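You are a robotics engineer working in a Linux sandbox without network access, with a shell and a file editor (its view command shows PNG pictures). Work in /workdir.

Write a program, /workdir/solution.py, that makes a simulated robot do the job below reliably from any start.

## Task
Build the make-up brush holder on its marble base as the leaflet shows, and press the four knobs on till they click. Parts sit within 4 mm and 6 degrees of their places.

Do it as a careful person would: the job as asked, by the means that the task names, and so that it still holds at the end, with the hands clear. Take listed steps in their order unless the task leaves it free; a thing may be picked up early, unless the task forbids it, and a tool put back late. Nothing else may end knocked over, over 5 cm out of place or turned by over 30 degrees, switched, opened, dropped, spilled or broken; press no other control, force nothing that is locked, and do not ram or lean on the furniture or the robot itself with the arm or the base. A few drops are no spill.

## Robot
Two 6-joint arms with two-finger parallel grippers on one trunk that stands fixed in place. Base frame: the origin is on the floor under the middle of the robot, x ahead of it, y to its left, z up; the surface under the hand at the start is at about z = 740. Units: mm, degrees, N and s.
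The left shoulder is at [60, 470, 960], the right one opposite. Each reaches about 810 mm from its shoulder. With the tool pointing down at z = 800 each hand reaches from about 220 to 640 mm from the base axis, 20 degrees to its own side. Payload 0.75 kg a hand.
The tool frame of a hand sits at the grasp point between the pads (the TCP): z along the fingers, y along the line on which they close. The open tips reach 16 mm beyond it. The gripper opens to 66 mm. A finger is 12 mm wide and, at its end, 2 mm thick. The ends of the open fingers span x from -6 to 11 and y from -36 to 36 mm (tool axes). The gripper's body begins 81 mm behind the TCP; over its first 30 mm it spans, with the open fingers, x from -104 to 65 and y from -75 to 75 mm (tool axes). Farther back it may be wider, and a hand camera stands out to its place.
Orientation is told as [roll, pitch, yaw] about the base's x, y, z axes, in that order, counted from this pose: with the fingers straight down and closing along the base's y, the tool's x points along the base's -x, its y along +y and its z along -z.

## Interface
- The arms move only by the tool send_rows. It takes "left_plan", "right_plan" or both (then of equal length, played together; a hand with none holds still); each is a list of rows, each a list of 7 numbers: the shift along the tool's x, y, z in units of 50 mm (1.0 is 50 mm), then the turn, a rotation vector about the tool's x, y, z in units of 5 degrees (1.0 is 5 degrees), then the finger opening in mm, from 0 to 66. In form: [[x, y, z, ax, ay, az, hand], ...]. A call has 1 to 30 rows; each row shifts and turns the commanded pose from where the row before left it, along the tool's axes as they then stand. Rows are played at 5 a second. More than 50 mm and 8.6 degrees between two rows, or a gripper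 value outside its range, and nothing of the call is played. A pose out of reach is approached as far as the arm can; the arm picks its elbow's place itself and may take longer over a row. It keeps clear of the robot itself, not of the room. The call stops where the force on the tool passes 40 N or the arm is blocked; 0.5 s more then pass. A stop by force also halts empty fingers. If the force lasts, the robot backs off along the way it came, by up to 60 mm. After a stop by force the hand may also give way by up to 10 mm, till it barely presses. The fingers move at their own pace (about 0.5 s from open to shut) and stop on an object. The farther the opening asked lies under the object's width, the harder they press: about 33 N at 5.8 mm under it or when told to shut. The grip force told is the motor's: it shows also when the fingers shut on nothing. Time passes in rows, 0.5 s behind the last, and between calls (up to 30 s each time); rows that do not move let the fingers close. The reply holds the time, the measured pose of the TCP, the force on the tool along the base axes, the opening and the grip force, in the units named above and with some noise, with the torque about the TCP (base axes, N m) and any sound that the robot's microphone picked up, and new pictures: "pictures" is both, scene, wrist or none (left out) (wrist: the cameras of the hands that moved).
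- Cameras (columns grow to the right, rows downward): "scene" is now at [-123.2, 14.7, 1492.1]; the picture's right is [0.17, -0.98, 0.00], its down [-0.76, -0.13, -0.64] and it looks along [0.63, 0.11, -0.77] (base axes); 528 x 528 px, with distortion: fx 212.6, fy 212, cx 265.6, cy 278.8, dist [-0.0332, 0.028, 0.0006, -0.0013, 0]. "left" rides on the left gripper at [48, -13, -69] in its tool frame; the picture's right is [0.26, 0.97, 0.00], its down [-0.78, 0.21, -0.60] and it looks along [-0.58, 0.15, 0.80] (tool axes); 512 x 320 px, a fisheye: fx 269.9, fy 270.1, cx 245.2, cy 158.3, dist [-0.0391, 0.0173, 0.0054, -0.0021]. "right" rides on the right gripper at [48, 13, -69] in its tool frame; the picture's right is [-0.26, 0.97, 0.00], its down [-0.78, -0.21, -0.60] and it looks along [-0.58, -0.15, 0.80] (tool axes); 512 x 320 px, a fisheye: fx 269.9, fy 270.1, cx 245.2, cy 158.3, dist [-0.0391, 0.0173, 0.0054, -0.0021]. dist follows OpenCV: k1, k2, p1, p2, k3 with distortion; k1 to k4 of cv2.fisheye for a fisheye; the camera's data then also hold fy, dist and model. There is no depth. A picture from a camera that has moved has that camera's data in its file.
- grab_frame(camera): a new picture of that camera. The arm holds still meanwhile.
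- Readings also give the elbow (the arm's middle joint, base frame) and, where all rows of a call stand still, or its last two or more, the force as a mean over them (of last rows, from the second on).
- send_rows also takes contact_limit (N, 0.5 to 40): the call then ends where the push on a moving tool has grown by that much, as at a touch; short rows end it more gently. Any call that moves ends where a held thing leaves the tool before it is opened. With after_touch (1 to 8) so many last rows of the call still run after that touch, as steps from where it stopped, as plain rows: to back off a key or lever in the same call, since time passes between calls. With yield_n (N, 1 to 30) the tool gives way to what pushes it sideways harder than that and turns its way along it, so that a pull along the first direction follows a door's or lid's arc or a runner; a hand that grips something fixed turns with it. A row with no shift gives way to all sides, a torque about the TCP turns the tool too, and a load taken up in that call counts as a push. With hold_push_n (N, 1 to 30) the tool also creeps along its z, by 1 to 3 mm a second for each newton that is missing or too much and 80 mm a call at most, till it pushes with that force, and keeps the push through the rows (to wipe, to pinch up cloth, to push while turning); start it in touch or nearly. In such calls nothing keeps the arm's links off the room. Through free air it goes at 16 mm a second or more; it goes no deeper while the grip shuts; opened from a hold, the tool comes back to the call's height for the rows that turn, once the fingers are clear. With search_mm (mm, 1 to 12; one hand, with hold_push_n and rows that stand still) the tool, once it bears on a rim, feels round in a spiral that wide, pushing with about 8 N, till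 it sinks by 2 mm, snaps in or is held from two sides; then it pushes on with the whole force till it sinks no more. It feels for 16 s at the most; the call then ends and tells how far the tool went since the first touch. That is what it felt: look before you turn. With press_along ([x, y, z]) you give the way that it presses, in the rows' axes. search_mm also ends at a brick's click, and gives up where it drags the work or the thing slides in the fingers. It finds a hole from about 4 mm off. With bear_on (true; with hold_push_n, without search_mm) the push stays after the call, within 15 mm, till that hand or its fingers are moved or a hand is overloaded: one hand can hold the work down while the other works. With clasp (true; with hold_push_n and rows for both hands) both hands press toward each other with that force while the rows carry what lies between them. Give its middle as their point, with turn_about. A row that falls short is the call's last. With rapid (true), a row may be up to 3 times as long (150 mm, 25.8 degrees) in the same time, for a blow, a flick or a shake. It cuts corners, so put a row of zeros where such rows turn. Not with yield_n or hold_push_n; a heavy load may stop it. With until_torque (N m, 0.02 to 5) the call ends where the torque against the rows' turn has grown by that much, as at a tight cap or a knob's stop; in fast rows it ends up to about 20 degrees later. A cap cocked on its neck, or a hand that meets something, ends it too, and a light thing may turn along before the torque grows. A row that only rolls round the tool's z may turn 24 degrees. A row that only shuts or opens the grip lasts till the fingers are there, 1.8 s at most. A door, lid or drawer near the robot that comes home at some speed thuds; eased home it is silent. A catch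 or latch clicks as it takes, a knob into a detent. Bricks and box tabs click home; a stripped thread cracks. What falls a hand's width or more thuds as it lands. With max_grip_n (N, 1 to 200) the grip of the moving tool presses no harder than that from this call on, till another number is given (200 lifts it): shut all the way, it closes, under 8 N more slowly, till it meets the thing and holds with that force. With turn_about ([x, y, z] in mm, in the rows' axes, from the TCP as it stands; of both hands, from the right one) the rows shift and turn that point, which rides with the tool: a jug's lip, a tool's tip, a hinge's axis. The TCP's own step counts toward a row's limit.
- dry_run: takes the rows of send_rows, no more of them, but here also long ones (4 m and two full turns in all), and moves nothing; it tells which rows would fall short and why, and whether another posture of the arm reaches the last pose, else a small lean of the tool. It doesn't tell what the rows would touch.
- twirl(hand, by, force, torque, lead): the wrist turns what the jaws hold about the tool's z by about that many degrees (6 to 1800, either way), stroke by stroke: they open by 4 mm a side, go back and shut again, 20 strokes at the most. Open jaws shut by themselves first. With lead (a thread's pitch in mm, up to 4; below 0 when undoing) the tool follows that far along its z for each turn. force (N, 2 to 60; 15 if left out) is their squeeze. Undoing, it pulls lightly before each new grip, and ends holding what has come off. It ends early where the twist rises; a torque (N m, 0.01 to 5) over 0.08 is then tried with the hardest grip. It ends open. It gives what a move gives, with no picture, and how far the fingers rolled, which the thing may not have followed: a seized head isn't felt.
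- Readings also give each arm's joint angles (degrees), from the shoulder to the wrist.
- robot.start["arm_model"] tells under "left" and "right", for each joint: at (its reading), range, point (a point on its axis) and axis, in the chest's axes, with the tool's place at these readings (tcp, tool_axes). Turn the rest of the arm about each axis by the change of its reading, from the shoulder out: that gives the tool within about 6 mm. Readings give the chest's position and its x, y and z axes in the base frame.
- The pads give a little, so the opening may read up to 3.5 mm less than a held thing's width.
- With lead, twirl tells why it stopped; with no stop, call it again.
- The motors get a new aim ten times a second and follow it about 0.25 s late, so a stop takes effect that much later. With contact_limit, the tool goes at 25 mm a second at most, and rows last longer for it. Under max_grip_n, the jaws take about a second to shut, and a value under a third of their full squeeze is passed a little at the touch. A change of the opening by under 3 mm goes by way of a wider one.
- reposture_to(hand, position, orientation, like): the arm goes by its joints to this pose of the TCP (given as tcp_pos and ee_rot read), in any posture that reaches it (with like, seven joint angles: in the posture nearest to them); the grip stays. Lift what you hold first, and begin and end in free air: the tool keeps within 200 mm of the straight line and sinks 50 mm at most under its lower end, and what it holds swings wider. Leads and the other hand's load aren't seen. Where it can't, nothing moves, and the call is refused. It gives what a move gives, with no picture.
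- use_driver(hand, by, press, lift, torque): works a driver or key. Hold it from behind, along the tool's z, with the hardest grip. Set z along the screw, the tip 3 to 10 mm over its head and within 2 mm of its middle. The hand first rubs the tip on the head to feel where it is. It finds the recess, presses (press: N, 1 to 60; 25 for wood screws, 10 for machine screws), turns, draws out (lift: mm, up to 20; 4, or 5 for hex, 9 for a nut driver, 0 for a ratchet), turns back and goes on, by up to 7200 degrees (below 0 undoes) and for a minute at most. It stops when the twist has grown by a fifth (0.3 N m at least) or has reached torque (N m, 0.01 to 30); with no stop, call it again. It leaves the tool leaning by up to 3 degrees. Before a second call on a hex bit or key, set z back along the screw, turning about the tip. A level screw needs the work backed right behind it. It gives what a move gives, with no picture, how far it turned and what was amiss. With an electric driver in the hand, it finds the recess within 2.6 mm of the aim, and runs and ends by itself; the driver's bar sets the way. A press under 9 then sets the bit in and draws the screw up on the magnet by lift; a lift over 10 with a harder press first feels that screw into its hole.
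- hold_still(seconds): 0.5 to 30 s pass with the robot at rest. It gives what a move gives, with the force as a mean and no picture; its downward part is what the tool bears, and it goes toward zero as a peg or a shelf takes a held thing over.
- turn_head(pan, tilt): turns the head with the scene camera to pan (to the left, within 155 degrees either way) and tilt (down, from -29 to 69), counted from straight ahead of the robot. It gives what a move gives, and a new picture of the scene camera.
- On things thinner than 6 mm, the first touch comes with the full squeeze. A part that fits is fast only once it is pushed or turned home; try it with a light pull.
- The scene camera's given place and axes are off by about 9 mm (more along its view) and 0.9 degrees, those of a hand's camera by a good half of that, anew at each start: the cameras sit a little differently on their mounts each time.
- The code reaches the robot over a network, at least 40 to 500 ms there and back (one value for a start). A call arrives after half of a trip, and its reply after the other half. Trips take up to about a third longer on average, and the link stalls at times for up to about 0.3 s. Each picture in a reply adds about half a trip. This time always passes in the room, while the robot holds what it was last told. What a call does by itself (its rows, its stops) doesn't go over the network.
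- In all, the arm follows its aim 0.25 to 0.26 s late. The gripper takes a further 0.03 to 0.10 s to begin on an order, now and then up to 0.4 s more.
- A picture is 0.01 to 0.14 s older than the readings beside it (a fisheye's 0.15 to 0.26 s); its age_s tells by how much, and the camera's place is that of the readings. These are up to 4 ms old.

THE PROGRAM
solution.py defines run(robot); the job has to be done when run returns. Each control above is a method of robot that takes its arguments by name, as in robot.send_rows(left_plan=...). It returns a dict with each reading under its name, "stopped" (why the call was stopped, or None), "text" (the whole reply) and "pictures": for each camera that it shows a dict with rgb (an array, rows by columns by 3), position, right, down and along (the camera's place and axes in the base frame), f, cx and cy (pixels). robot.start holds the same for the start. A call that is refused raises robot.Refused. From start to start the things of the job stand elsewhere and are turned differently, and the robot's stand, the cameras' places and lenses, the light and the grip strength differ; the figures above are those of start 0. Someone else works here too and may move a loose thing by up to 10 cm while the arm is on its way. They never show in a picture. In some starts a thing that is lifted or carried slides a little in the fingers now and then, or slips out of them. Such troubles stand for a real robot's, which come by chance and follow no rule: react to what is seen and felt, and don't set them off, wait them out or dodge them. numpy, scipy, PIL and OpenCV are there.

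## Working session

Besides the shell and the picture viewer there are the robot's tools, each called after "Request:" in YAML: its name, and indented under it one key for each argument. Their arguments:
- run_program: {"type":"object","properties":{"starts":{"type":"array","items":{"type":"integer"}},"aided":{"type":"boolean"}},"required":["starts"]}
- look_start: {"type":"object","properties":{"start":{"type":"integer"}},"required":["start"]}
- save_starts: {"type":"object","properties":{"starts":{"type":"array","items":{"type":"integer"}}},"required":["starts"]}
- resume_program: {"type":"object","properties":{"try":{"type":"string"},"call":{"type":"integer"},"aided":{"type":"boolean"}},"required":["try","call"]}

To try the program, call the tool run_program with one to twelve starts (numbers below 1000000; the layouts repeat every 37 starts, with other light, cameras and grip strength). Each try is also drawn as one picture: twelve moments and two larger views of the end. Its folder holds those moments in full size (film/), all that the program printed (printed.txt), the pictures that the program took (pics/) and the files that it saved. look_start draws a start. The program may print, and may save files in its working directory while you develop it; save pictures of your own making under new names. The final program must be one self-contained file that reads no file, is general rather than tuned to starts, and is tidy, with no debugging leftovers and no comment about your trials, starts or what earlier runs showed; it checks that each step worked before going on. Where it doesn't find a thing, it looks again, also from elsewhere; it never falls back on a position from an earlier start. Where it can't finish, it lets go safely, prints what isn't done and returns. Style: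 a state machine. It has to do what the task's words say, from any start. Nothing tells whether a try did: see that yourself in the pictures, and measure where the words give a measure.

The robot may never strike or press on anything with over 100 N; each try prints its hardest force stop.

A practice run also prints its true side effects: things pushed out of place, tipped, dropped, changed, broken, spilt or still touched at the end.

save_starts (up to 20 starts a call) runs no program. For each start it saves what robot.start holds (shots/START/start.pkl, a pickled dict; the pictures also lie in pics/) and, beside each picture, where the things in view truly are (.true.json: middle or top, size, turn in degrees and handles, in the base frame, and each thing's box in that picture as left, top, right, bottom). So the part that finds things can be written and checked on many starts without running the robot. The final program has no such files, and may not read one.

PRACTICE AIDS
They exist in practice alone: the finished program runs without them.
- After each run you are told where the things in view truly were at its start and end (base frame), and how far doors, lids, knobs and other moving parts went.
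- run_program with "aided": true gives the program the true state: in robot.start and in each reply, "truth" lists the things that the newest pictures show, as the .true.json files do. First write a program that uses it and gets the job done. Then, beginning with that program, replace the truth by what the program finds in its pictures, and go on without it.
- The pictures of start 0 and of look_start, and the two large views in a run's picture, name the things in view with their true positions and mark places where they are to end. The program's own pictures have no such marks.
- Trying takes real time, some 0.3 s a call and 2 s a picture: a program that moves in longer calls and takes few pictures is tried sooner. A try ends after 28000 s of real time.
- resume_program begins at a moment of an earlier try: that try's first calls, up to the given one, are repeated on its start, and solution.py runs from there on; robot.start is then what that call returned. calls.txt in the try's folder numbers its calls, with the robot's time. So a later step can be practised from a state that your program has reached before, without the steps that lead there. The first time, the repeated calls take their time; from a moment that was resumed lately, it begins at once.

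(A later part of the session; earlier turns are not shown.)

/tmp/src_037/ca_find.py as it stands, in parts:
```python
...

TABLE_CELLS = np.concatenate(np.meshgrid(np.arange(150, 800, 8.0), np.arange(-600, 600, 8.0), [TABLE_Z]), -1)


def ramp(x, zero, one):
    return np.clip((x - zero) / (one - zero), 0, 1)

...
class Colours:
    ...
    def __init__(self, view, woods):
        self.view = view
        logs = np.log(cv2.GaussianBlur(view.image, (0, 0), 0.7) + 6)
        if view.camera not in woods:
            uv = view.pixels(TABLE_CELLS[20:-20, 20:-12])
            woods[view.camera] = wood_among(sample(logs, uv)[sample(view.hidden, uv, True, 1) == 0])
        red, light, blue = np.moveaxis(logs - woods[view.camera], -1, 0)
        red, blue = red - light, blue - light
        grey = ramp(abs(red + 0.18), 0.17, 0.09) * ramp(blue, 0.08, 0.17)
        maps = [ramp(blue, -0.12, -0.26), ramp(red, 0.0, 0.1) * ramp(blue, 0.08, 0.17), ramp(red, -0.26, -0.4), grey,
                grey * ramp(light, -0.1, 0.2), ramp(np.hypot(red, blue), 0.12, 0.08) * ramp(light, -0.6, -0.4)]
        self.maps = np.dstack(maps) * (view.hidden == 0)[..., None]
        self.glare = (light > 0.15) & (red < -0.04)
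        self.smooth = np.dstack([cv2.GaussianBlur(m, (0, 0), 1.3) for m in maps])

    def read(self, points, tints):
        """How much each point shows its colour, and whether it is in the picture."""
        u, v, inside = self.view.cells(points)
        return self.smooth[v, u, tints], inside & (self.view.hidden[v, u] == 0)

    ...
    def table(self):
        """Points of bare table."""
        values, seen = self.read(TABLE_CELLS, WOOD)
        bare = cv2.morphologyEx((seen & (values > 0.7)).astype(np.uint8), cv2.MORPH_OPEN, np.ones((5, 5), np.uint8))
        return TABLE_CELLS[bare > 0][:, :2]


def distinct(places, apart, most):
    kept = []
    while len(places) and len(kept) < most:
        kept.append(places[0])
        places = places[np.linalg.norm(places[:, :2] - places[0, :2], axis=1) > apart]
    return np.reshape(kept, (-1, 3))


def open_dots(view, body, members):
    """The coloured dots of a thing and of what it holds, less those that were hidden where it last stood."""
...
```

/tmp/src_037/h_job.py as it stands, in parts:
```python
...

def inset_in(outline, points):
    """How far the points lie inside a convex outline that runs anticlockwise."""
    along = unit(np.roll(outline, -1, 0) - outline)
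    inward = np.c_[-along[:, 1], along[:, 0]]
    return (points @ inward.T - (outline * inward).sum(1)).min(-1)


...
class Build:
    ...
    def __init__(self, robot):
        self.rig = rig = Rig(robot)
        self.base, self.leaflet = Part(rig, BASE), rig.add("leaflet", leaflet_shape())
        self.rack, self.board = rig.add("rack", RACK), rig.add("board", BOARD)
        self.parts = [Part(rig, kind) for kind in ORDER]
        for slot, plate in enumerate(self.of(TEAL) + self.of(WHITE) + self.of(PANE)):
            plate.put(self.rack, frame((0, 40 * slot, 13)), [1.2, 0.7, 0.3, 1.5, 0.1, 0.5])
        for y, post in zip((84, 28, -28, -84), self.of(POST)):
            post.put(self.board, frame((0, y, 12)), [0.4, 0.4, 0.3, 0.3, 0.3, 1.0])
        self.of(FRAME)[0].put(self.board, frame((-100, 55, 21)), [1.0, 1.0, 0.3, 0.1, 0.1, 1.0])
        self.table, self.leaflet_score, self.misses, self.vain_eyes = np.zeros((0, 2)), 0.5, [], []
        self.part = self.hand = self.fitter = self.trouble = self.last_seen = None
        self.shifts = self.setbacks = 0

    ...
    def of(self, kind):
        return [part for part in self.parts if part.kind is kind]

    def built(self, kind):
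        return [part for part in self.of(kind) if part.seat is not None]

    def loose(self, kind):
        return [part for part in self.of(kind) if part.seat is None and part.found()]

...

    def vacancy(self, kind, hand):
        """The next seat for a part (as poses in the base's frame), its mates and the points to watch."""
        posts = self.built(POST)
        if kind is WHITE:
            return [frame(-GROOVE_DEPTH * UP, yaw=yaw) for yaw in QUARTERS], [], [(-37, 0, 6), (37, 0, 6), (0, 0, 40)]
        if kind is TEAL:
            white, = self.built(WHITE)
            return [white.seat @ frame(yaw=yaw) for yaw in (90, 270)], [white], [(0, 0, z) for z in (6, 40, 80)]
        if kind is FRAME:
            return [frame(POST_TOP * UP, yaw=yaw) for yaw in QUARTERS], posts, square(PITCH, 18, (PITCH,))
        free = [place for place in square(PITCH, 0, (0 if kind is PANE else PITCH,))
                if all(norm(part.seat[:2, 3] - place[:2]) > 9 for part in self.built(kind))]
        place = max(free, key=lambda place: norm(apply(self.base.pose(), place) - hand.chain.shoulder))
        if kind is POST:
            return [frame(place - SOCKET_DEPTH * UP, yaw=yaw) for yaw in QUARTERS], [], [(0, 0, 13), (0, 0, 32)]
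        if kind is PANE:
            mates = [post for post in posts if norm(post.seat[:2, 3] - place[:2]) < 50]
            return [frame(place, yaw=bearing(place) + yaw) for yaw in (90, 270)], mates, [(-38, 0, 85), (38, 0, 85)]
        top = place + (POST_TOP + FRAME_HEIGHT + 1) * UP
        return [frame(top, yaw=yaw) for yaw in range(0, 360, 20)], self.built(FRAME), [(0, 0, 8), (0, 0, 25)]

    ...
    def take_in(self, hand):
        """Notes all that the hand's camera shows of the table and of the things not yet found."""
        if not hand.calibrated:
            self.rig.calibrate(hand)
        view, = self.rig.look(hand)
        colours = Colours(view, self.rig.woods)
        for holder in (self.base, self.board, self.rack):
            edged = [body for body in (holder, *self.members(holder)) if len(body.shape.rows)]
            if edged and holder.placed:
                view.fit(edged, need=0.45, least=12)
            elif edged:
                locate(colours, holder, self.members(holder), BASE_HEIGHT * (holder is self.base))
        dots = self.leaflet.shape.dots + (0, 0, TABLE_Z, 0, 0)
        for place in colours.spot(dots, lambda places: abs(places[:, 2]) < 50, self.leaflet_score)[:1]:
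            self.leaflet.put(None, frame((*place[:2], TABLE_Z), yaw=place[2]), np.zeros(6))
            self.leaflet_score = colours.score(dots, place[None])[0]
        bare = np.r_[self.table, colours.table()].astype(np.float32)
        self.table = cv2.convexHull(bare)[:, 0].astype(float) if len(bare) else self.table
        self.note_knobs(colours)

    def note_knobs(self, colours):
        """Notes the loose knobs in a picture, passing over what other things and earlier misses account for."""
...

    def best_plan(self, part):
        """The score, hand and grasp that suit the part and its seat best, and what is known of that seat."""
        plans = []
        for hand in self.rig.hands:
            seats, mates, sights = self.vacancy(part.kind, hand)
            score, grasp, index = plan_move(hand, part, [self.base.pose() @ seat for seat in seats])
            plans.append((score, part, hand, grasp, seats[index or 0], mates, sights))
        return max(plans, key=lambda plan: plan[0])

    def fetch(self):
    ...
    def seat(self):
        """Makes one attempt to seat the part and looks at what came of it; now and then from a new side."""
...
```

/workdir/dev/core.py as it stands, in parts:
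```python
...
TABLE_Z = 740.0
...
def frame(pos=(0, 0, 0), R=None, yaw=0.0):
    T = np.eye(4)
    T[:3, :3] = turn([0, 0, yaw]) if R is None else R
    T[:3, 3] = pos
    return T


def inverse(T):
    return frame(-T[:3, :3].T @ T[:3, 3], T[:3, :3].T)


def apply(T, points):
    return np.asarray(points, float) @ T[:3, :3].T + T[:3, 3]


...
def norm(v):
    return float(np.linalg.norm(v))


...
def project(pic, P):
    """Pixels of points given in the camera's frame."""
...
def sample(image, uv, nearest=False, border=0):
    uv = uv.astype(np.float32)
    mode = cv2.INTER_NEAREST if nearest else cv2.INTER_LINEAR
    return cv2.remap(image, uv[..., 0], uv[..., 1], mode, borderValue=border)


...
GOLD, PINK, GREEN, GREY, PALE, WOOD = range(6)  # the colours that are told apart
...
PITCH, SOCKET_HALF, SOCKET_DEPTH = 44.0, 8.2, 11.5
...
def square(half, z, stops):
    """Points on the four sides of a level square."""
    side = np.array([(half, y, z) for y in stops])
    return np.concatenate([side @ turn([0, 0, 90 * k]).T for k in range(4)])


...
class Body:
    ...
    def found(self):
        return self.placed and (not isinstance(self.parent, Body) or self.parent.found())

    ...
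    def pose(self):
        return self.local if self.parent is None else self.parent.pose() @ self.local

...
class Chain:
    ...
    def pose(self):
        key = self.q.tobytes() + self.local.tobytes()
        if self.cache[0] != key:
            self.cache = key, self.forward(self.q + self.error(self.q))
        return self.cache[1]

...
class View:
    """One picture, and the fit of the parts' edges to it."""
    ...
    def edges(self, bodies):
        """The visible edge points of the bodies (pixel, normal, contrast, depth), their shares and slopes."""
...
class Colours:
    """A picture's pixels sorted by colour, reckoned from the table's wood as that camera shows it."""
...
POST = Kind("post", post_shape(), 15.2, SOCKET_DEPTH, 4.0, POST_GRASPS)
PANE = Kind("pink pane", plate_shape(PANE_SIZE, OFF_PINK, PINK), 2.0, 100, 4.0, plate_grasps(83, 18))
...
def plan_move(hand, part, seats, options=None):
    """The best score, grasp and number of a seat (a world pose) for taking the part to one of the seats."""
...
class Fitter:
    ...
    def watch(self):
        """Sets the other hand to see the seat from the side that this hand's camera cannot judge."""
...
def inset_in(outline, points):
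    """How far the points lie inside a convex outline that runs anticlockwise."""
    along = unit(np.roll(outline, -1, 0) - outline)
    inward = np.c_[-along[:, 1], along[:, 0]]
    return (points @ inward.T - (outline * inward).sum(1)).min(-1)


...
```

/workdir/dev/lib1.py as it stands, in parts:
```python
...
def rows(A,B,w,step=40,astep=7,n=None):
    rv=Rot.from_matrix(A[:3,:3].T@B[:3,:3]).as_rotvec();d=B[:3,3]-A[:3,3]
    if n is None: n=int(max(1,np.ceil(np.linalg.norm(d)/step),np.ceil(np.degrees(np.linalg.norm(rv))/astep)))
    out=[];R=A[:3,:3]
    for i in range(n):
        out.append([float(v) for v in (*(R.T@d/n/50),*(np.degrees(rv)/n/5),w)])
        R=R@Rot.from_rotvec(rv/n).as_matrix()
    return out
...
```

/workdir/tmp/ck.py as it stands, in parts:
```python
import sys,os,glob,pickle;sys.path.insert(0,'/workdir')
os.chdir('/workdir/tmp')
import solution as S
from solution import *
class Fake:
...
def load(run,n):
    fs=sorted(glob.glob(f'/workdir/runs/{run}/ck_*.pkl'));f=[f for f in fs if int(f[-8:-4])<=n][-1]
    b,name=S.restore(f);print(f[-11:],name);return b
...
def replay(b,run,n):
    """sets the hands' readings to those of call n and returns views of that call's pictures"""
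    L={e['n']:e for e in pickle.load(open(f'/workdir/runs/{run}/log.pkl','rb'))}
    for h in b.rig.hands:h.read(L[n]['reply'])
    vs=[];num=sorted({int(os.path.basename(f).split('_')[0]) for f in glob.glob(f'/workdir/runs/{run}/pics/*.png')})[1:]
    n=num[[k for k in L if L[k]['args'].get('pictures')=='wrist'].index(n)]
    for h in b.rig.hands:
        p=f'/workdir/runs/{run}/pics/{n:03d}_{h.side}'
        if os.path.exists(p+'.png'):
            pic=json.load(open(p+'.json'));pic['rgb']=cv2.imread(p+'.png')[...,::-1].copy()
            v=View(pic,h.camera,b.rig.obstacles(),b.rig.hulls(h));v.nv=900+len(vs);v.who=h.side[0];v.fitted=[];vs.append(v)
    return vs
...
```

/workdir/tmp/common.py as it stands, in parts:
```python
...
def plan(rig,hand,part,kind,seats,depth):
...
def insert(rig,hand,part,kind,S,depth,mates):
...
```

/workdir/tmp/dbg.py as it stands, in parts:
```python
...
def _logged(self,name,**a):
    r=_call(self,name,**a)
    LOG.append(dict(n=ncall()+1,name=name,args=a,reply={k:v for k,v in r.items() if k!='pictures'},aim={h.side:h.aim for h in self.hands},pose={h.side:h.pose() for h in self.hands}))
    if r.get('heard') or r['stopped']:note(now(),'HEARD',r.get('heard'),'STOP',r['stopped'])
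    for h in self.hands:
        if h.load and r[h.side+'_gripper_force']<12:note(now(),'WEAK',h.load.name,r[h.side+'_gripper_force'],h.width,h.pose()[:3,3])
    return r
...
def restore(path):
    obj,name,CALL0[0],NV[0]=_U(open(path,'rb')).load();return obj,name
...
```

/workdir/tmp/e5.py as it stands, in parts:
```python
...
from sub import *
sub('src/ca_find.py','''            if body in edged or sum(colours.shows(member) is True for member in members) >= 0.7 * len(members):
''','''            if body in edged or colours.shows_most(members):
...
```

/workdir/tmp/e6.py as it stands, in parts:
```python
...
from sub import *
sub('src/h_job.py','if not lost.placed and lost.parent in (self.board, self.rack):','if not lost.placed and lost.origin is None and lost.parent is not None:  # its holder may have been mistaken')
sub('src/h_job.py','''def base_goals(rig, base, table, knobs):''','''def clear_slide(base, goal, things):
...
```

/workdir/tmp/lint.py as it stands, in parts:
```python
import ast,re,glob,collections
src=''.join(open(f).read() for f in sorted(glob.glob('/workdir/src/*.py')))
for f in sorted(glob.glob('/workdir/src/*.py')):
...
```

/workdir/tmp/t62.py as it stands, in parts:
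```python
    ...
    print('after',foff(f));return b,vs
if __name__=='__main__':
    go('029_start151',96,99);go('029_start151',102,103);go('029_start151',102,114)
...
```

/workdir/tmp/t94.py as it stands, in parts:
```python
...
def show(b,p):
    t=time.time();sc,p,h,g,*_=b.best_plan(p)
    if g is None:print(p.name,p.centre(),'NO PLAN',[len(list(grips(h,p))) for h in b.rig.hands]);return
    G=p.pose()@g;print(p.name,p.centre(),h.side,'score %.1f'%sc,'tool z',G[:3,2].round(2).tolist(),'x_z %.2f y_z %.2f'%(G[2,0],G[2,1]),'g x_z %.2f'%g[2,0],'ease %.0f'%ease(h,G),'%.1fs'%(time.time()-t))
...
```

View /workdir/tmp/m.jpg

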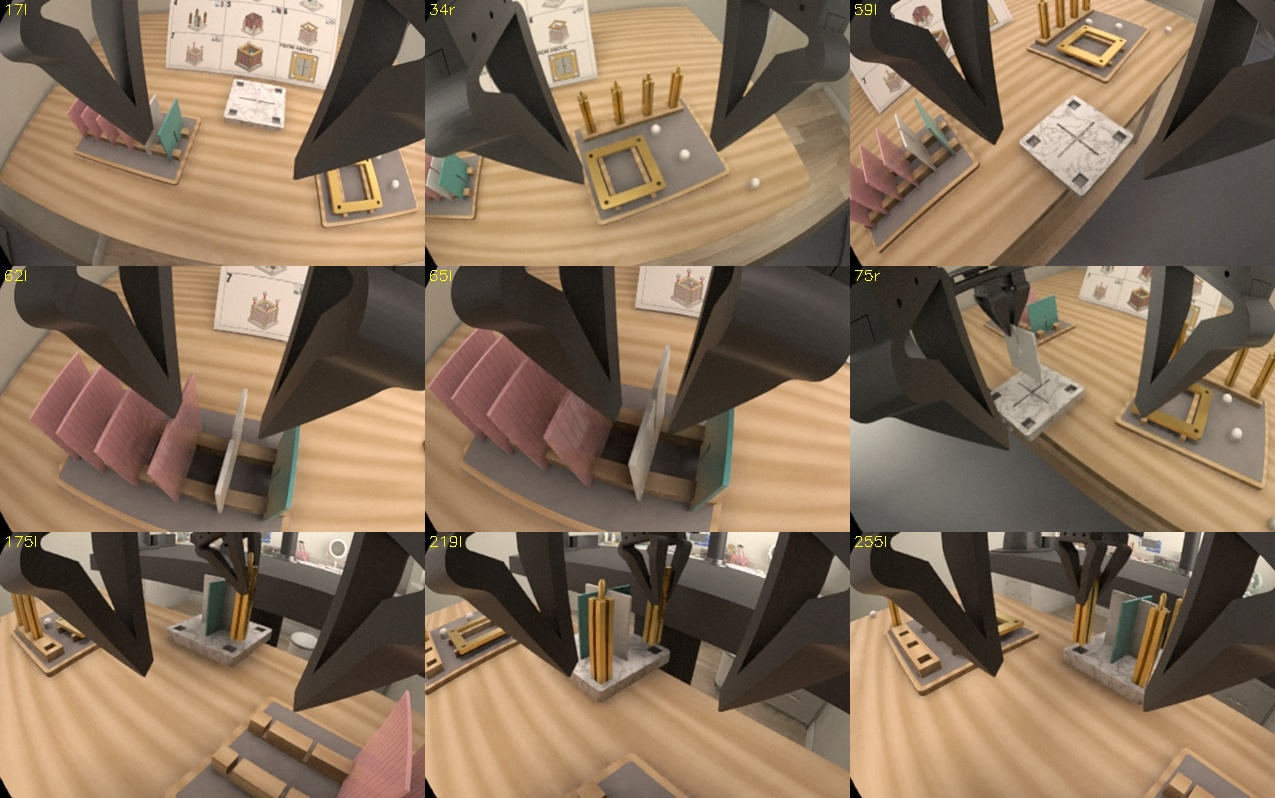

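```bash
cd /workdir && cat > tmp/mk.sh <<'E'
cd /workdir; cat src/*.py > tmp/dsol.py; printf '\n\n' >> tmp/dsol.py; cat tmp/dbg.py >> tmp/dsol.py
E
sh tmp/mk.sh; sed -i "s#sys.path.insert(0,'/workdir')#sys.path.insert(0,'/workdir/tmp')#; s/^import solution as S/import dsol as S/; s/^from solution import/from dsol import/" tmp/ck.py
nproc; cat > tmp/edge0.py <<'E'
from ck import *
from multiprocessing import Pool
runs={}
for d in sorted(glob.glob('/workdir/runs/0[23]*_start*')):
    r=os.path.basename(d)
    if not os.path.exists(d+'/log.pkl') or not os.path.exists(d+'/pics/000_scene.png'):continue
    try:st=int(r.split('start')[1])
    except:continue
    if int(r[:3])>=26 and glob.glob(d+'/ck_00*.pkl'):runs.setdefault(st%37,[]).append(r)
def one(r):
    try:
        f=sorted(glob.glob(f'/workdir/runs/{r}/ck_*.pkl'))[0];b,name=S.restore(f);n=int(f[-8:-4])
        L=pickle.load(open(f'/workdir/runs/{r}/log.pkl','rb'))
        ns=[e['n'] for e in L if e['args'].get('pictures')=='wrist' and e['n']<=n and max(e['reply'][s+'_width'] for s in ('left','right') if s+'_plan' in e['args'])>60]
        out=[]
        for k in ns:
            for v in replay(b,r,k):
                out.append(dict(pic=v.pic,C=v.camera.pose(),hidden=v.hidden,side=v.who,wood=b.rig.woods.get(v.camera)))
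        out=[o for i,o in enumerate(out) if i+1==len(out) or norm(o['C'][:3,3]-out[i+1]['C'][:3,3])>5]
        return r,dict(views=out,table=b.table,things=[(t.name,t.pose()) for t in b.rig.things if t.found()])
    except Exception as e:return r,repr(e)
with Pool(4) as p:res=dict(p.map(one,[r for k in sorted(runs) for r in runs[k][-3:]]))
print([(r,v) for r,v in res.items() if isinstance(v,str)][:5])
res={r:v for r,v in res.items() if not isinstance(v,str)}
pickle.dump(res,open('/tmp/edges.pkl','wb'))
print(len(res),sorted({int(r.split('start')[1])%37 for r in res}))
E
cd tmp && time python edge0.py
```

```text
2
[]
77 [0, 1, 2, 3, 4, 5, 6, 7, 8, 9, 10, 11, 12, 13, 14, 15, 16, 17, 18, 19, 20, 21, 22, 23, 24, 25, 26, 27, 28, 29, 30, 31, 32, 33, 34, 35, 36]
real	0m30.747s
user	0m55.935s
sys	0m2.156s
```

```bash
cd /workdir/tmp && cat > edge1.py <<'E'
from ck import *
res=pickle.load(open('/tmp/edges.pkl','rb'))
by={}
for r in res:by.setdefault(int(r.split('start')[1])%37,[]).append(r)
G=np.concatenate(np.meshgrid(np.arange(140,400,2.0),np.arange(-400,500,2.0),[TABLE_Z]),-1)
tiles=[]
for lay in [int(a) for a in sys.argv[1:]]:
    r=by[lay][-1];d=res[r];col=[]
    for v in d['views'][:4]:
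        uv=project(v['pic'],apply(inverse(v['C']),G))
        im=sample(v['pic']['rgb'][...,::-1].copy(),uv)
        cv2.polylines(im,[((d['table']-(140,-400))/2).astype(np.int32)],True,(0,255,0),1)
        im=np.ascontiguousarray(im.transpose(1,0,2)[::-1,::-1])
        for x in (200,250,300):cv2.line(im,(0,129-(x-140)//2),(8,129-(x-140)//2),(0,255,255),1)
        cv2.putText(im,f'{lay} {r[:3]}',(12,14),0,0.45,(0,255,255),1)
        col.append(im)
    tiles.append(np.concatenate([col[1],col[3]],1))
im=np.concatenate(tiles,0);h=len(tiles)//2*130
cv2.imwrite('m.jpg',np.concatenate([im[:h],im[h:2*h]],1))
E
python edge1.py 0 1 2 3 4 5 6 7 15 16 17 18 19 20 21 22
```

```text
(no output)
```

View /workdir/tmp/m.jpg

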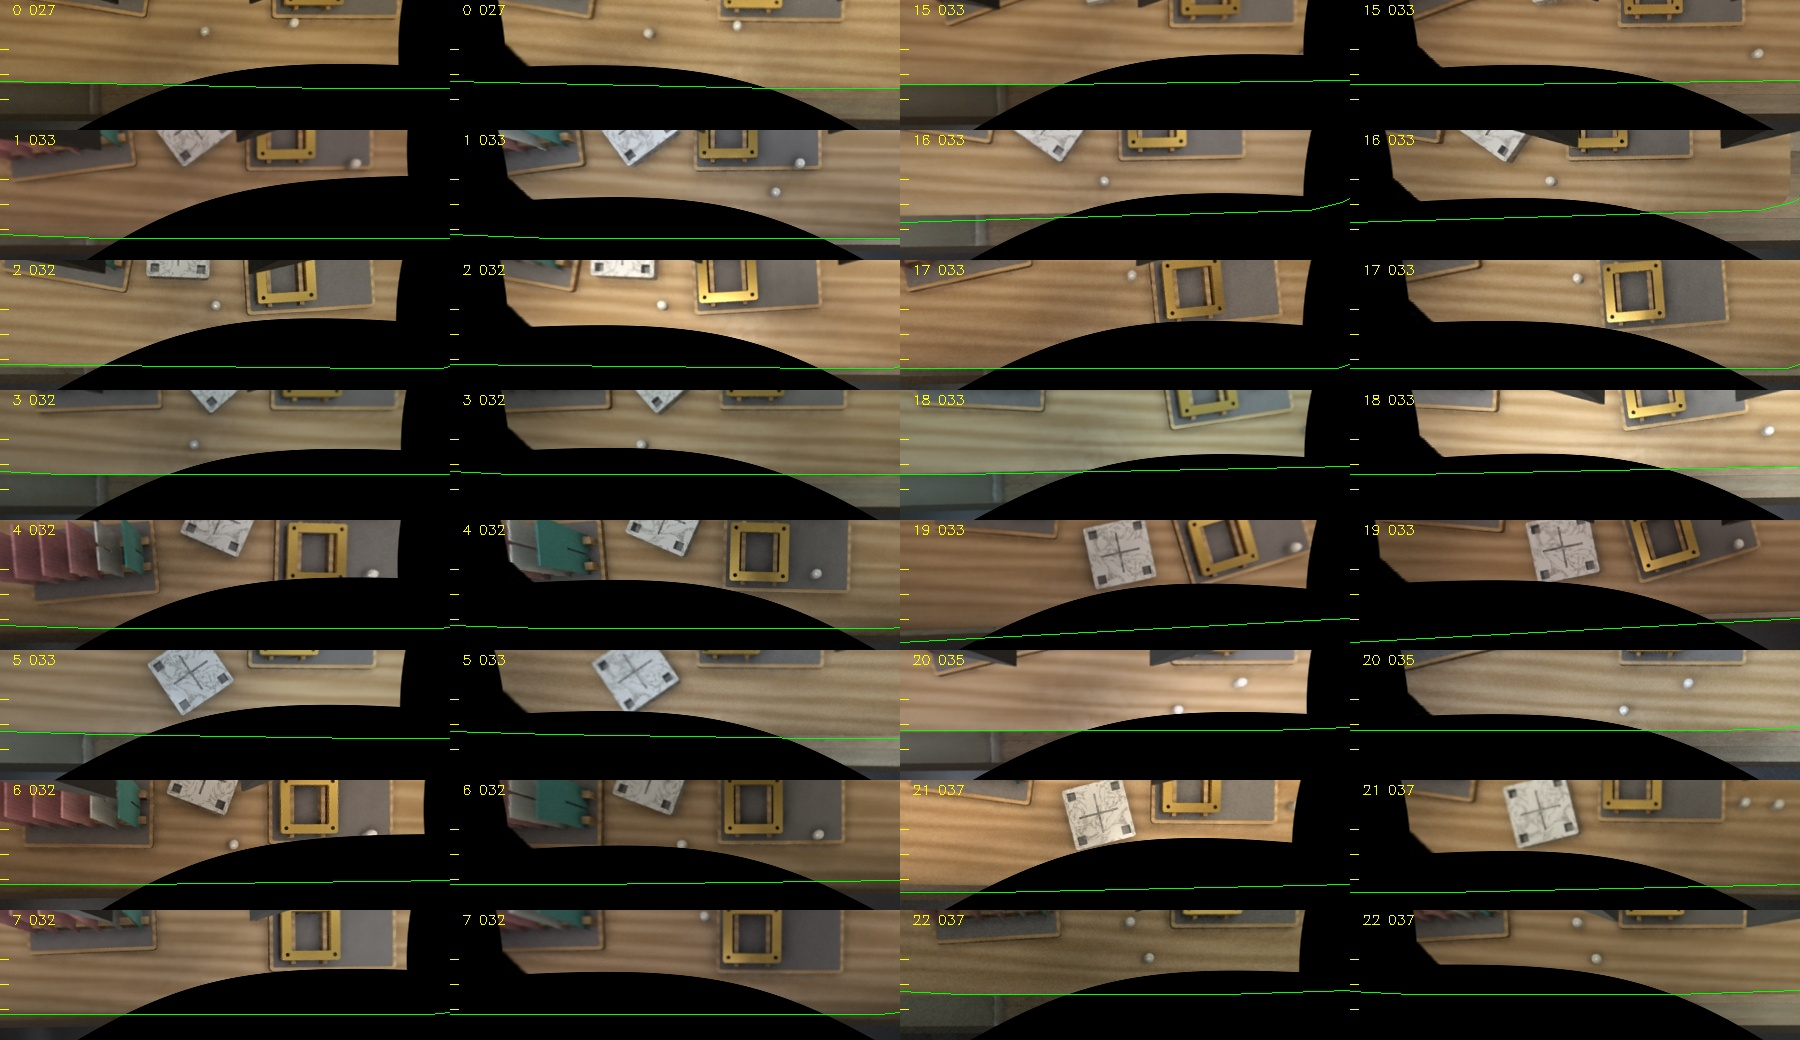

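```bash
cd /workdir/tmp && cat > edge2.py <<'E'
from ck import *
res=pickle.load(open('/tmp/edges.pkl','rb'))
# final runs: read camera poses only
for d in sorted(glob.glob('/workdir/runs/03[89]_start*')):
    fs=sorted(glob.glob(d+'/pics/*.json'))[3:13];vs=[]
    for k,side in ((3,'left'),(4,'left'),(8,'right'),(9,'right')):
        pic=json.load(open(fs[k]));pic['rgb']=cv2.imread(fs[k][:-5]+'.png')[...,::-1].copy()
        C=frame(pic['position'],np.array([pic['right'],pic['down'],pic['along']]).T)
        hid=cv2.dilate((cv2.blur(pic['rgb'].max(-1),(3,3))<7).astype(np.uint8),np.ones((7,7),np.uint8))
        hid[130:]=1
        vs.append(dict(pic=pic,C=C,hidden=hid,side=side[0],wood=None))
    res[os.path.basename(d)]=dict(views=vs,table=None)
class V:
    def __init__(s,v):
        s.pic=v['pic'];s.hidden=v['hidden'];s.C=v['C'];s.camera=v['side'];s.image=cv2.GaussianBlur(s.pic['rgb'].astype(np.float32),(0,0),0.6)
    def pixels(s,p):return project(s.pic,apply(inverse(s.C),p))
    cells=View.cells
XS=np.arange(165,300,3.0);SL=np.linspace(-0.09,0.09,13);YS=np.arange(-450,560,12.0)
P=np.stack(np.broadcast_arrays(XS[:,None,None]+SL[:,None]*(YS-50),YS,TABLE_Z),-1)
out={}
for r,d in res.items():
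    woods={};rows=[]
    for v in d['views'][:4]:
        vv=V(v);c=Colours(vv,woods)
        logs=np.log(cv2.GaussianBlur(vv.image,(0,0),0.7)+6)
        u,w,i1=vv.cells(P+(7,0,0));u2,w2,i2=vv.cells(P-(7,0,0))
        seen=i1&i2&(vv.hidden[w,u]==0)&(vv.hidden[w2,u2]==0)
        rows.append((logs[w,u]-logs[w2,u2],c.smooth[w,u,WOOD],c.smooth[w2,u2,WOOD],seen))
    hull=None
    if d['table'] is not None:
        xs=np.arange(140,400.);hull=xs[np.argmax(inset_in(d['table'],np.c_[xs,np.full(len(xs),50)])>0)]
    out[r]=([np.concatenate([x[k] for x in rows],2).astype(np.float16) for k in range(4)],hull)
pickle.dump(out,open('/tmp/edges2.pkl','wb'))
E
time python edge2.py; cat > edge3.py <<'E'
import pickle,numpy as np
out=pickle.load(open('/tmp/edges2.pkl','rb'))
XS=np.arange(165,300,3.0);SL=np.linspace(-0.09,0.09,13)
ramp=lambda x,a,b:np.clip((x-a)/(b-a),0,1)
by={}
for r,((d,wi,wo,seen),hull) in out.items():
    d=d.astype(np.float32);wi=wi.astype(np.float32);seen=seen.astype(np.float32)
    step=ramp(d[...,0]+2*(d[...,0]-d[...,2]),0.1,0.35)*wi*seen
    sc=step.sum(-1)/(seen.sum(-1)+20)
    i,j=np.unravel_index(sc.argmax(),sc.shape);m=sc.max(1)
    others=m[abs(XS-XS[i])>21].max()
    by.setdefault(int(r.split('start')[1])%37,[]).append('%s:%d/%+d(%d,%d)'%('--' if hull is None else int(hull),XS[i],round(SL[j]*57),100*m[i],100*others))
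for k in sorted(by):print(k,*by[k])
E
python edge3.py
```

```text
0 227:231/+1(81,41) --:246/-1(72,53)
1 191:189/+0(56,41) 185:186/+0(65,30) 183:186/+0(59,27) --:219/+0(50,45)
2 185:186/+0(60,26) --:189/-3(61,51)
3 231:231/+0(73,39) 218:231/+2(73,42) 231:231/+0(73,41) --:198/+0(63,32)
4 191:186/+0(53,19) 183:183/+0(48,17) --:183/+2(58,24)
5 226:237/+1(69,46) 227:234/+1(61,41) --:216/-2(63,42)
6 195:186/+0(46,20) 191:186/+0(53,22) 192:183/+0(49,24) --:195/+3(41,30)
7 191:183/+0(50,21) 191:189/+0(59,29) --:204/+0(39,32)
8 223:225/+1(76,41) 220:231/+1(79,48) --:243/-2(58,57)
9 271:279/+1(81,38) 271:279/+1(86,39) --:264/-1(76,38)
10 227:237/-1(79,42) 228:234/+0(77,44) --:234/+0(79,38)
11 235:237/-2(64,46) 232:234/+0(75,41) --:201/-5(56,31)
12 287:288/-1(91,28) 285:291/-2(90,29) --:294/-1(81,34)
13 233:234/+0(77,47) 232:237/+0(78,45) --:237/+1(76,47)
14 242:237/+0(82,42) 242:240/+0(82,42) --:255/+1(74,35)
15 231:234/+0(73,43) 215:237/+0(79,40) 232:234/+0(76,43) --:231/-2(70,46)
16 227:234/-1(63,39) 228:237/-1(63,44) --:231/-2(62,37)
17 178:180/-3(55,21) 187:189/-1(59,33) 183:186/+0(58,24) --:177/-2(57,24)
18 231:234/+0(79,41) 237:240/-1(75,39) --:237/-3(70,32)
19 186:192/+0(62,37) 187:195/+0(65,37) 178:201/-3(61,36) --:186/-3(58,19)
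20 239:237/+0(79,42) --:255/+3(42,30)
21 183:189/+0(60,49) 183:189/+0(59,48) 180:189/+1(61,39) --:186/+1(59,31)
22 233:234/+0(78,47) 231:234/+0(77,43) 231:231/+0(75,41) --:234/+0(71,50)
23 224:231/-3(61,43) --:198/-1(46,32)
24 227:237/+0(79,44)
25 226:237/-1(74,47)
26 246:285/+0(87,34)
27 191:189/+0(56,37)
28 228:234/+1(76,45)
29 231:234/-3(62,54)
30 231:237/-2(70,46) 234:237/-2(70,47) 231:237/-1(72,47)
31 185:186/+0(56,27)
32 171:174/-2(47,26) 187:192/+0(56,40) 191:192/-1(60,45)
33 281:288/+1(86,38) 273:279/+0(85,39) 262:279/-1(80,31)
34 192:192/-1(45,40) 192:192/-1(42,40) 192:195/-1(44,41)
35 217:234/+1(75,46) 227:234/+1(75,41) 223:234/+0(76,43)
36 232:234/+0(77,45) 233:237/+0(76,42) 231:231/+0(78,36)
real	0m8.508s
user	0m7.360s
sys	0m1.066s
```

```bash
cd /workdir && cat tmp/sub.py | head -20; cat > tmp/e1.py <<'E'
import sys;sys.path.insert(0,'/workdir/tmp')
def sub(f,a,b):
    p='/workdir/src/'+f;s=open(p).read();assert s.count(a)==1,(f,a,s.count(a));open(p,'w').write(s.replace(a,b))
sub('ca_find.py','''[TABLE_Z]), -1)

''','''[TABLE_Z]), -1)
# Lines that may be the table's near edge: x at y = 0, and slope.
BRINKS = np.array(list(itertools.product(np.arange(165, 322, 3.0), np.linspace(-0.06, 0.06, 9))))

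''')
sub('ca_find.py','''        logs = np.log(cv2.GaussianBlur(view.image, (0, 0), 0.7) + 6)''','''        logs = self.logs = np.log(cv2.GaussianBlur(view.image, (0, 0), 0.7) + 6)''')
sub('ca_find.py','''        return TABLE_CELLS[bare > 0][:, :2]
''','''        return TABLE_CELLS[bare > 0][:, :2]

    def brinks(self):
        """For each line, at how many points the wood ends in something darker or greyer, and how many show."""
        y = np.arange(-450, 560, 12.0)
        points = np.stack(np.broadcast_arrays(BRINKS[:, :1] + BRINKS[:, 1:] * y, y, TABLE_Z), -1)
        inner, outer = points + (7, 0, 0), points - (7, 0, 0)
        wood, seen = self.read(inner, WOOD)
        seen &= self.read(outer, WOOD)[1]
        step = sample(self.logs, self.view.pixels(inner)) - sample(self.logs, self.view.pixels(outer))
        return np.array([(ramp(step @ (3, 0, -2), 0.1, 0.35) * wood * seen).sum(1), seen.sum(1)])
''')
sub('h_job.py','''        self.table, self.leaflet_score, self.misses, self.vain_eyes = np.zeros((0, 2)), 0.5, [], []
''','''        self.bare, self.table, self.brinks = np.zeros((0, 2)), np.zeros((0, 2)), np.zeros((2, len(BRINKS)))
        self.leaflet_score, self.misses, self.vain_eyes = 0.5, [], []
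''')
sub('h_job.py','''        bare = np.r_[self.table, colours.table()].astype(np.float32)
        self.table = cv2.convexHull(bare)[:, 0].astype(float) if len(bare) else self.table
        self.note_knobs(colours)
''','''        self.note_table(colours)
        self.note_knobs(colours)

    def note_table(self, colours):
        """Widens the table's outline by the wood in a picture, but not past its edge: the floor may look like it."""
        self.bare, self.brinks = outline_of(np.r_[self.bare, colours.table()]), self.brinks + colours.brinks()
        near, slope = BRINKS[np.argmax(self.brinks[0] / (self.brinks[1] + 20))]
        x, y = self.bare.T
        self.table = outline_of(np.c_[np.maximum(x, near + slope * y), y])
''')
sub('h_job.py','''def inset_in(outline, points):''','''def outline_of(points):
    return cv2.convexHull(points.astype(np.float32))[:, 0].astype(float) if len(points) else points


def inset_in(outline, points):''')
# seats
sub('h_job.py','''    def vacancy(self, kind, hand):
        """The next seat for a part (as poses in the base's frame), its mates and the points to watch."""
''','''    def free_places(self, kind):
        """Where on the base parts of this sort are still to go."""
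        places = square(PITCH, 0, (0 if kind is PANE else PITCH,)) if len(self.of(kind)) > 1 else np.zeros((1, 3))
        return [place for place in places if all(norm(part.seat[:2, 3] - place[:2]) > 9 for part in self.built(kind))]

    def vacancy(self, kind, place):
        """The seat at a place (as poses in the base's frame), its mates and the points to watch."""
''')
sub('h_job.py','''        free = [place for place in square(PITCH, 0, (0 if kind is PANE else PITCH,))
                if all(norm(part.seat[:2, 3] - place[:2]) > 9 for part in self.built(kind))]
        place = max(free, key=lambda place: norm(apply(self.base.pose(), place) - hand.chain.shoulder))
''','')
sub('h_job.py','''    def best_plan(self, part):
        """The score, hand and grasp that suit the part and its seat best, and what is known of that seat."""
        plans = []
        for hand in self.rig.hands:
            seats, mates, sights = self.vacancy(part.kind, hand)
            score, grasp, index = plan_move(hand, part, [self.base.pose() @ seat for seat in seats])
            plans.append((score, part, hand, grasp, seats[index or 0], mates, sights))
        return max(plans, key=lambda plan: plan[0])
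''','''    def plan_for(self, part, hand, place):
        """The score and grasp with which the hand takes the part to a place, and what is known of that seat."""
        seats, mates, sights = self.vacancy(part.kind, place)
        score, grasp, index = plan_move(hand, part, [self.base.pose() @ seat for seat in seats])
        return score, part, hand, grasp, seats[index or 0], mates, sights

    def spare_sockets(self, post):
        """The free sockets that can be filled so that each other post is left one within reach."""
        others, places = [other for other in self.loose(POST) if other is not post], self.free_places(POST)

        @functools.cache
        def fits(other, k):
            return any(self.plan_for(other, hand, places[k])[3] is not None for hand in self.rig.hands[::-1])

        orders = itertools.permutations(range(len(places)))
        return [places[k] for k in {order[-1] for order in orders if all(map(fits, others, order))}] or places

    def best_plan(self, part):
        """The plan of the hand that suits the part best. It fills the farthest seat, lest that be barred later."""
        places, plans = self.spare_sockets(part) if part.kind is POST else self.free_places(part.kind), []
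        for hand in self.rig.hands:
            shoulder = apply(inverse(self.base.pose()), hand.chain.shoulder)
            plans.append([self.plan_for(part, hand, place) for place in
                          sorted(places, key=lambda place: -norm(place - shoulder))[:4 if part.kind is POST else 1]])
        best = [max(pair, key=lambda plan: plan[0]) for pair in zip(*plans)]
        return next((plan for plan in best if plan[3] is not None), best[0])
''')
E
python tmp/e1.py && sh tmp/mk.sh && cat > tmp/sim1.py <<'E'
from ck import *
from multiprocessing import Pool
import time
res=pickle.load(open('/tmp/edges.pkl','rb'))
def prep(r):
    f=sorted(glob.glob(f'/workdir/runs/{r}/ck_*.pkl'))[0];b,name=S.restore(f);n=int(f[-8:-4])
    L=pickle.load(open(f'/workdir/runs/{r}/log.pkl','rb'))
    ns=[e['n'] for e in L if e['args'].get('pictures')=='wrist' and e['n']<=n and max(e['reply'][s+'_width'] for s in ('left','right') if s+'_plan' in e['args'])>60]
    vs=[]
    b.bare,b.brinks=np.zeros((0,2)),np.zeros((2,len(BRINKS)))
    for i,k in enumerate(ns):
        if i+1<len(ns) and ns[i+1]-k<3:continue
        for v in replay(b,r,k):b.note_table(Colours(v,b.rig.woods))
    return b
def one(r):
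    b=prep(r);sc=(b.brinks[0]/(b.brinks[1]+20));k=sc.argmax();far=abs(BRINKS[:,0]-BRINKS[k,0])>24;k2=np.where(far,sc,0).argmax()
    _P=S._P;_P(open(f'/tmp/prep_{r}.pkl','wb')).dump((b,'x',0,0))
    return r,'%d/%+d(%d;%d:%d)'%(BRINKS[k,0],round(57*BRINKS[k,1]),100*sc[k],BRINKS[k2,0],100*sc[k2])
if __name__=='__main__':
    by={}
    with Pool(2) as p:
        for r,t in p.map(one,list(res)):by.setdefault(int(r.split('start')[1])%37,[]).append(t)
    for k in sorted(by):print(k,*by[k])
E
cd tmp && time python sim1.py
```

```text
def sub(path,a,b):
    path='/workdir/'+path;s=open(path).read();assert s.count(a)>=1,(path,a);open(path,'w').write(s.replace(a,b,1))
def cut(path,a,b,new):
    path='/workdir/'+path;s=open(path).read();i=s.index(a);j=s.index(b,i) if b else len(s);open(path,'w').write(s[:i]+new+s[j:])
0 231/+1(81;204:39)
1 183/+1(59;210:30) 186/+0(65;213:31) 186/+0(65;213:19)
2 186/+0(60;213:26)
3 231/+0(87;204:26) 231/+2(86;204:35) 231/+0(85;204:27)
4 186/+0(53;213:18) 180/+0(54;207:15)
5 237/+1(80;210:34) 234/+1(83;207:21)
6 186/+0(51;213:22) 186/+0(55;213:22) 183/+0(47;210:23)
7 183/+0(57;210:23) 189/+0(60;216:24)
8 225/+1(77;195:33) 231/+1(79;201:36)
9 279/+1(81;252:30) 279/+1(85;252:31)
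10 240/-1(80;213:44) 237/+0(88;207:29)
11 240/-1(62;210:46) 234/+0(84;204:22)
12 288/-1(91;255:29) 294/-2(89;267:27)
13 234/+0(77;207:48) 237/+0(82;210:31)
14 237/+0(86;210:46) 240/+0(86;213:47)
15 234/+0(73;207:43) 237/+0(88;210:34) 234/+0(86;204:31)
16 234/-1(63;204:39) 240/-1(63;210:45)
17 183/-3(68;210:21) 189/-1(58;216:18) 186/+0(59;213:23)
18 234/+0(89;207:33) 240/-1(76;213:39)
19 192/+0(63;165:29) 195/+0(65;165:32) 204/-3(61;177:36)
20 240/+0(84;213:28)
21 186/+0(69;213:23) 186/+0(68;213:23) 189/+1(70;216:15)
22 234/+0(78;207:48) 234/+0(90;204:25) 231/+0(85;204:25)
23 234/-3(61;204:41)
24 237/+0(91;210:26)
25 240/-1(76;210:49)
26 285/+0(87;258:34)
27 189/+0(57;216:18)
28 234/+1(76;207:41)
29 237/-3(62;210:55)
30 240/-1(70;213:47) 237/-1(71;210:46) 237/-1(72;210:48)
31 186/+0(73;213:16)
32 174/-2(47;201:12) 192/+0(57;165:40) 195/-1(60;165:46)
33 288/+1(89;261:34) 279/+0(86;252:39) 279/-1(73;252:31)
34 192/-1(45;165:36) 192/-1(43;165:42) 195/-1(44;165:42)
35 234/+1(75;207:44) 234/+1(88;207:29) 234/+1(88;207:32)
36 234/+0(86;207:34) 237/+0(76;210:43) 231/+0(78;204:37)
real	0m23.768s
user	0m44.453s
sys	0m2.126s
```

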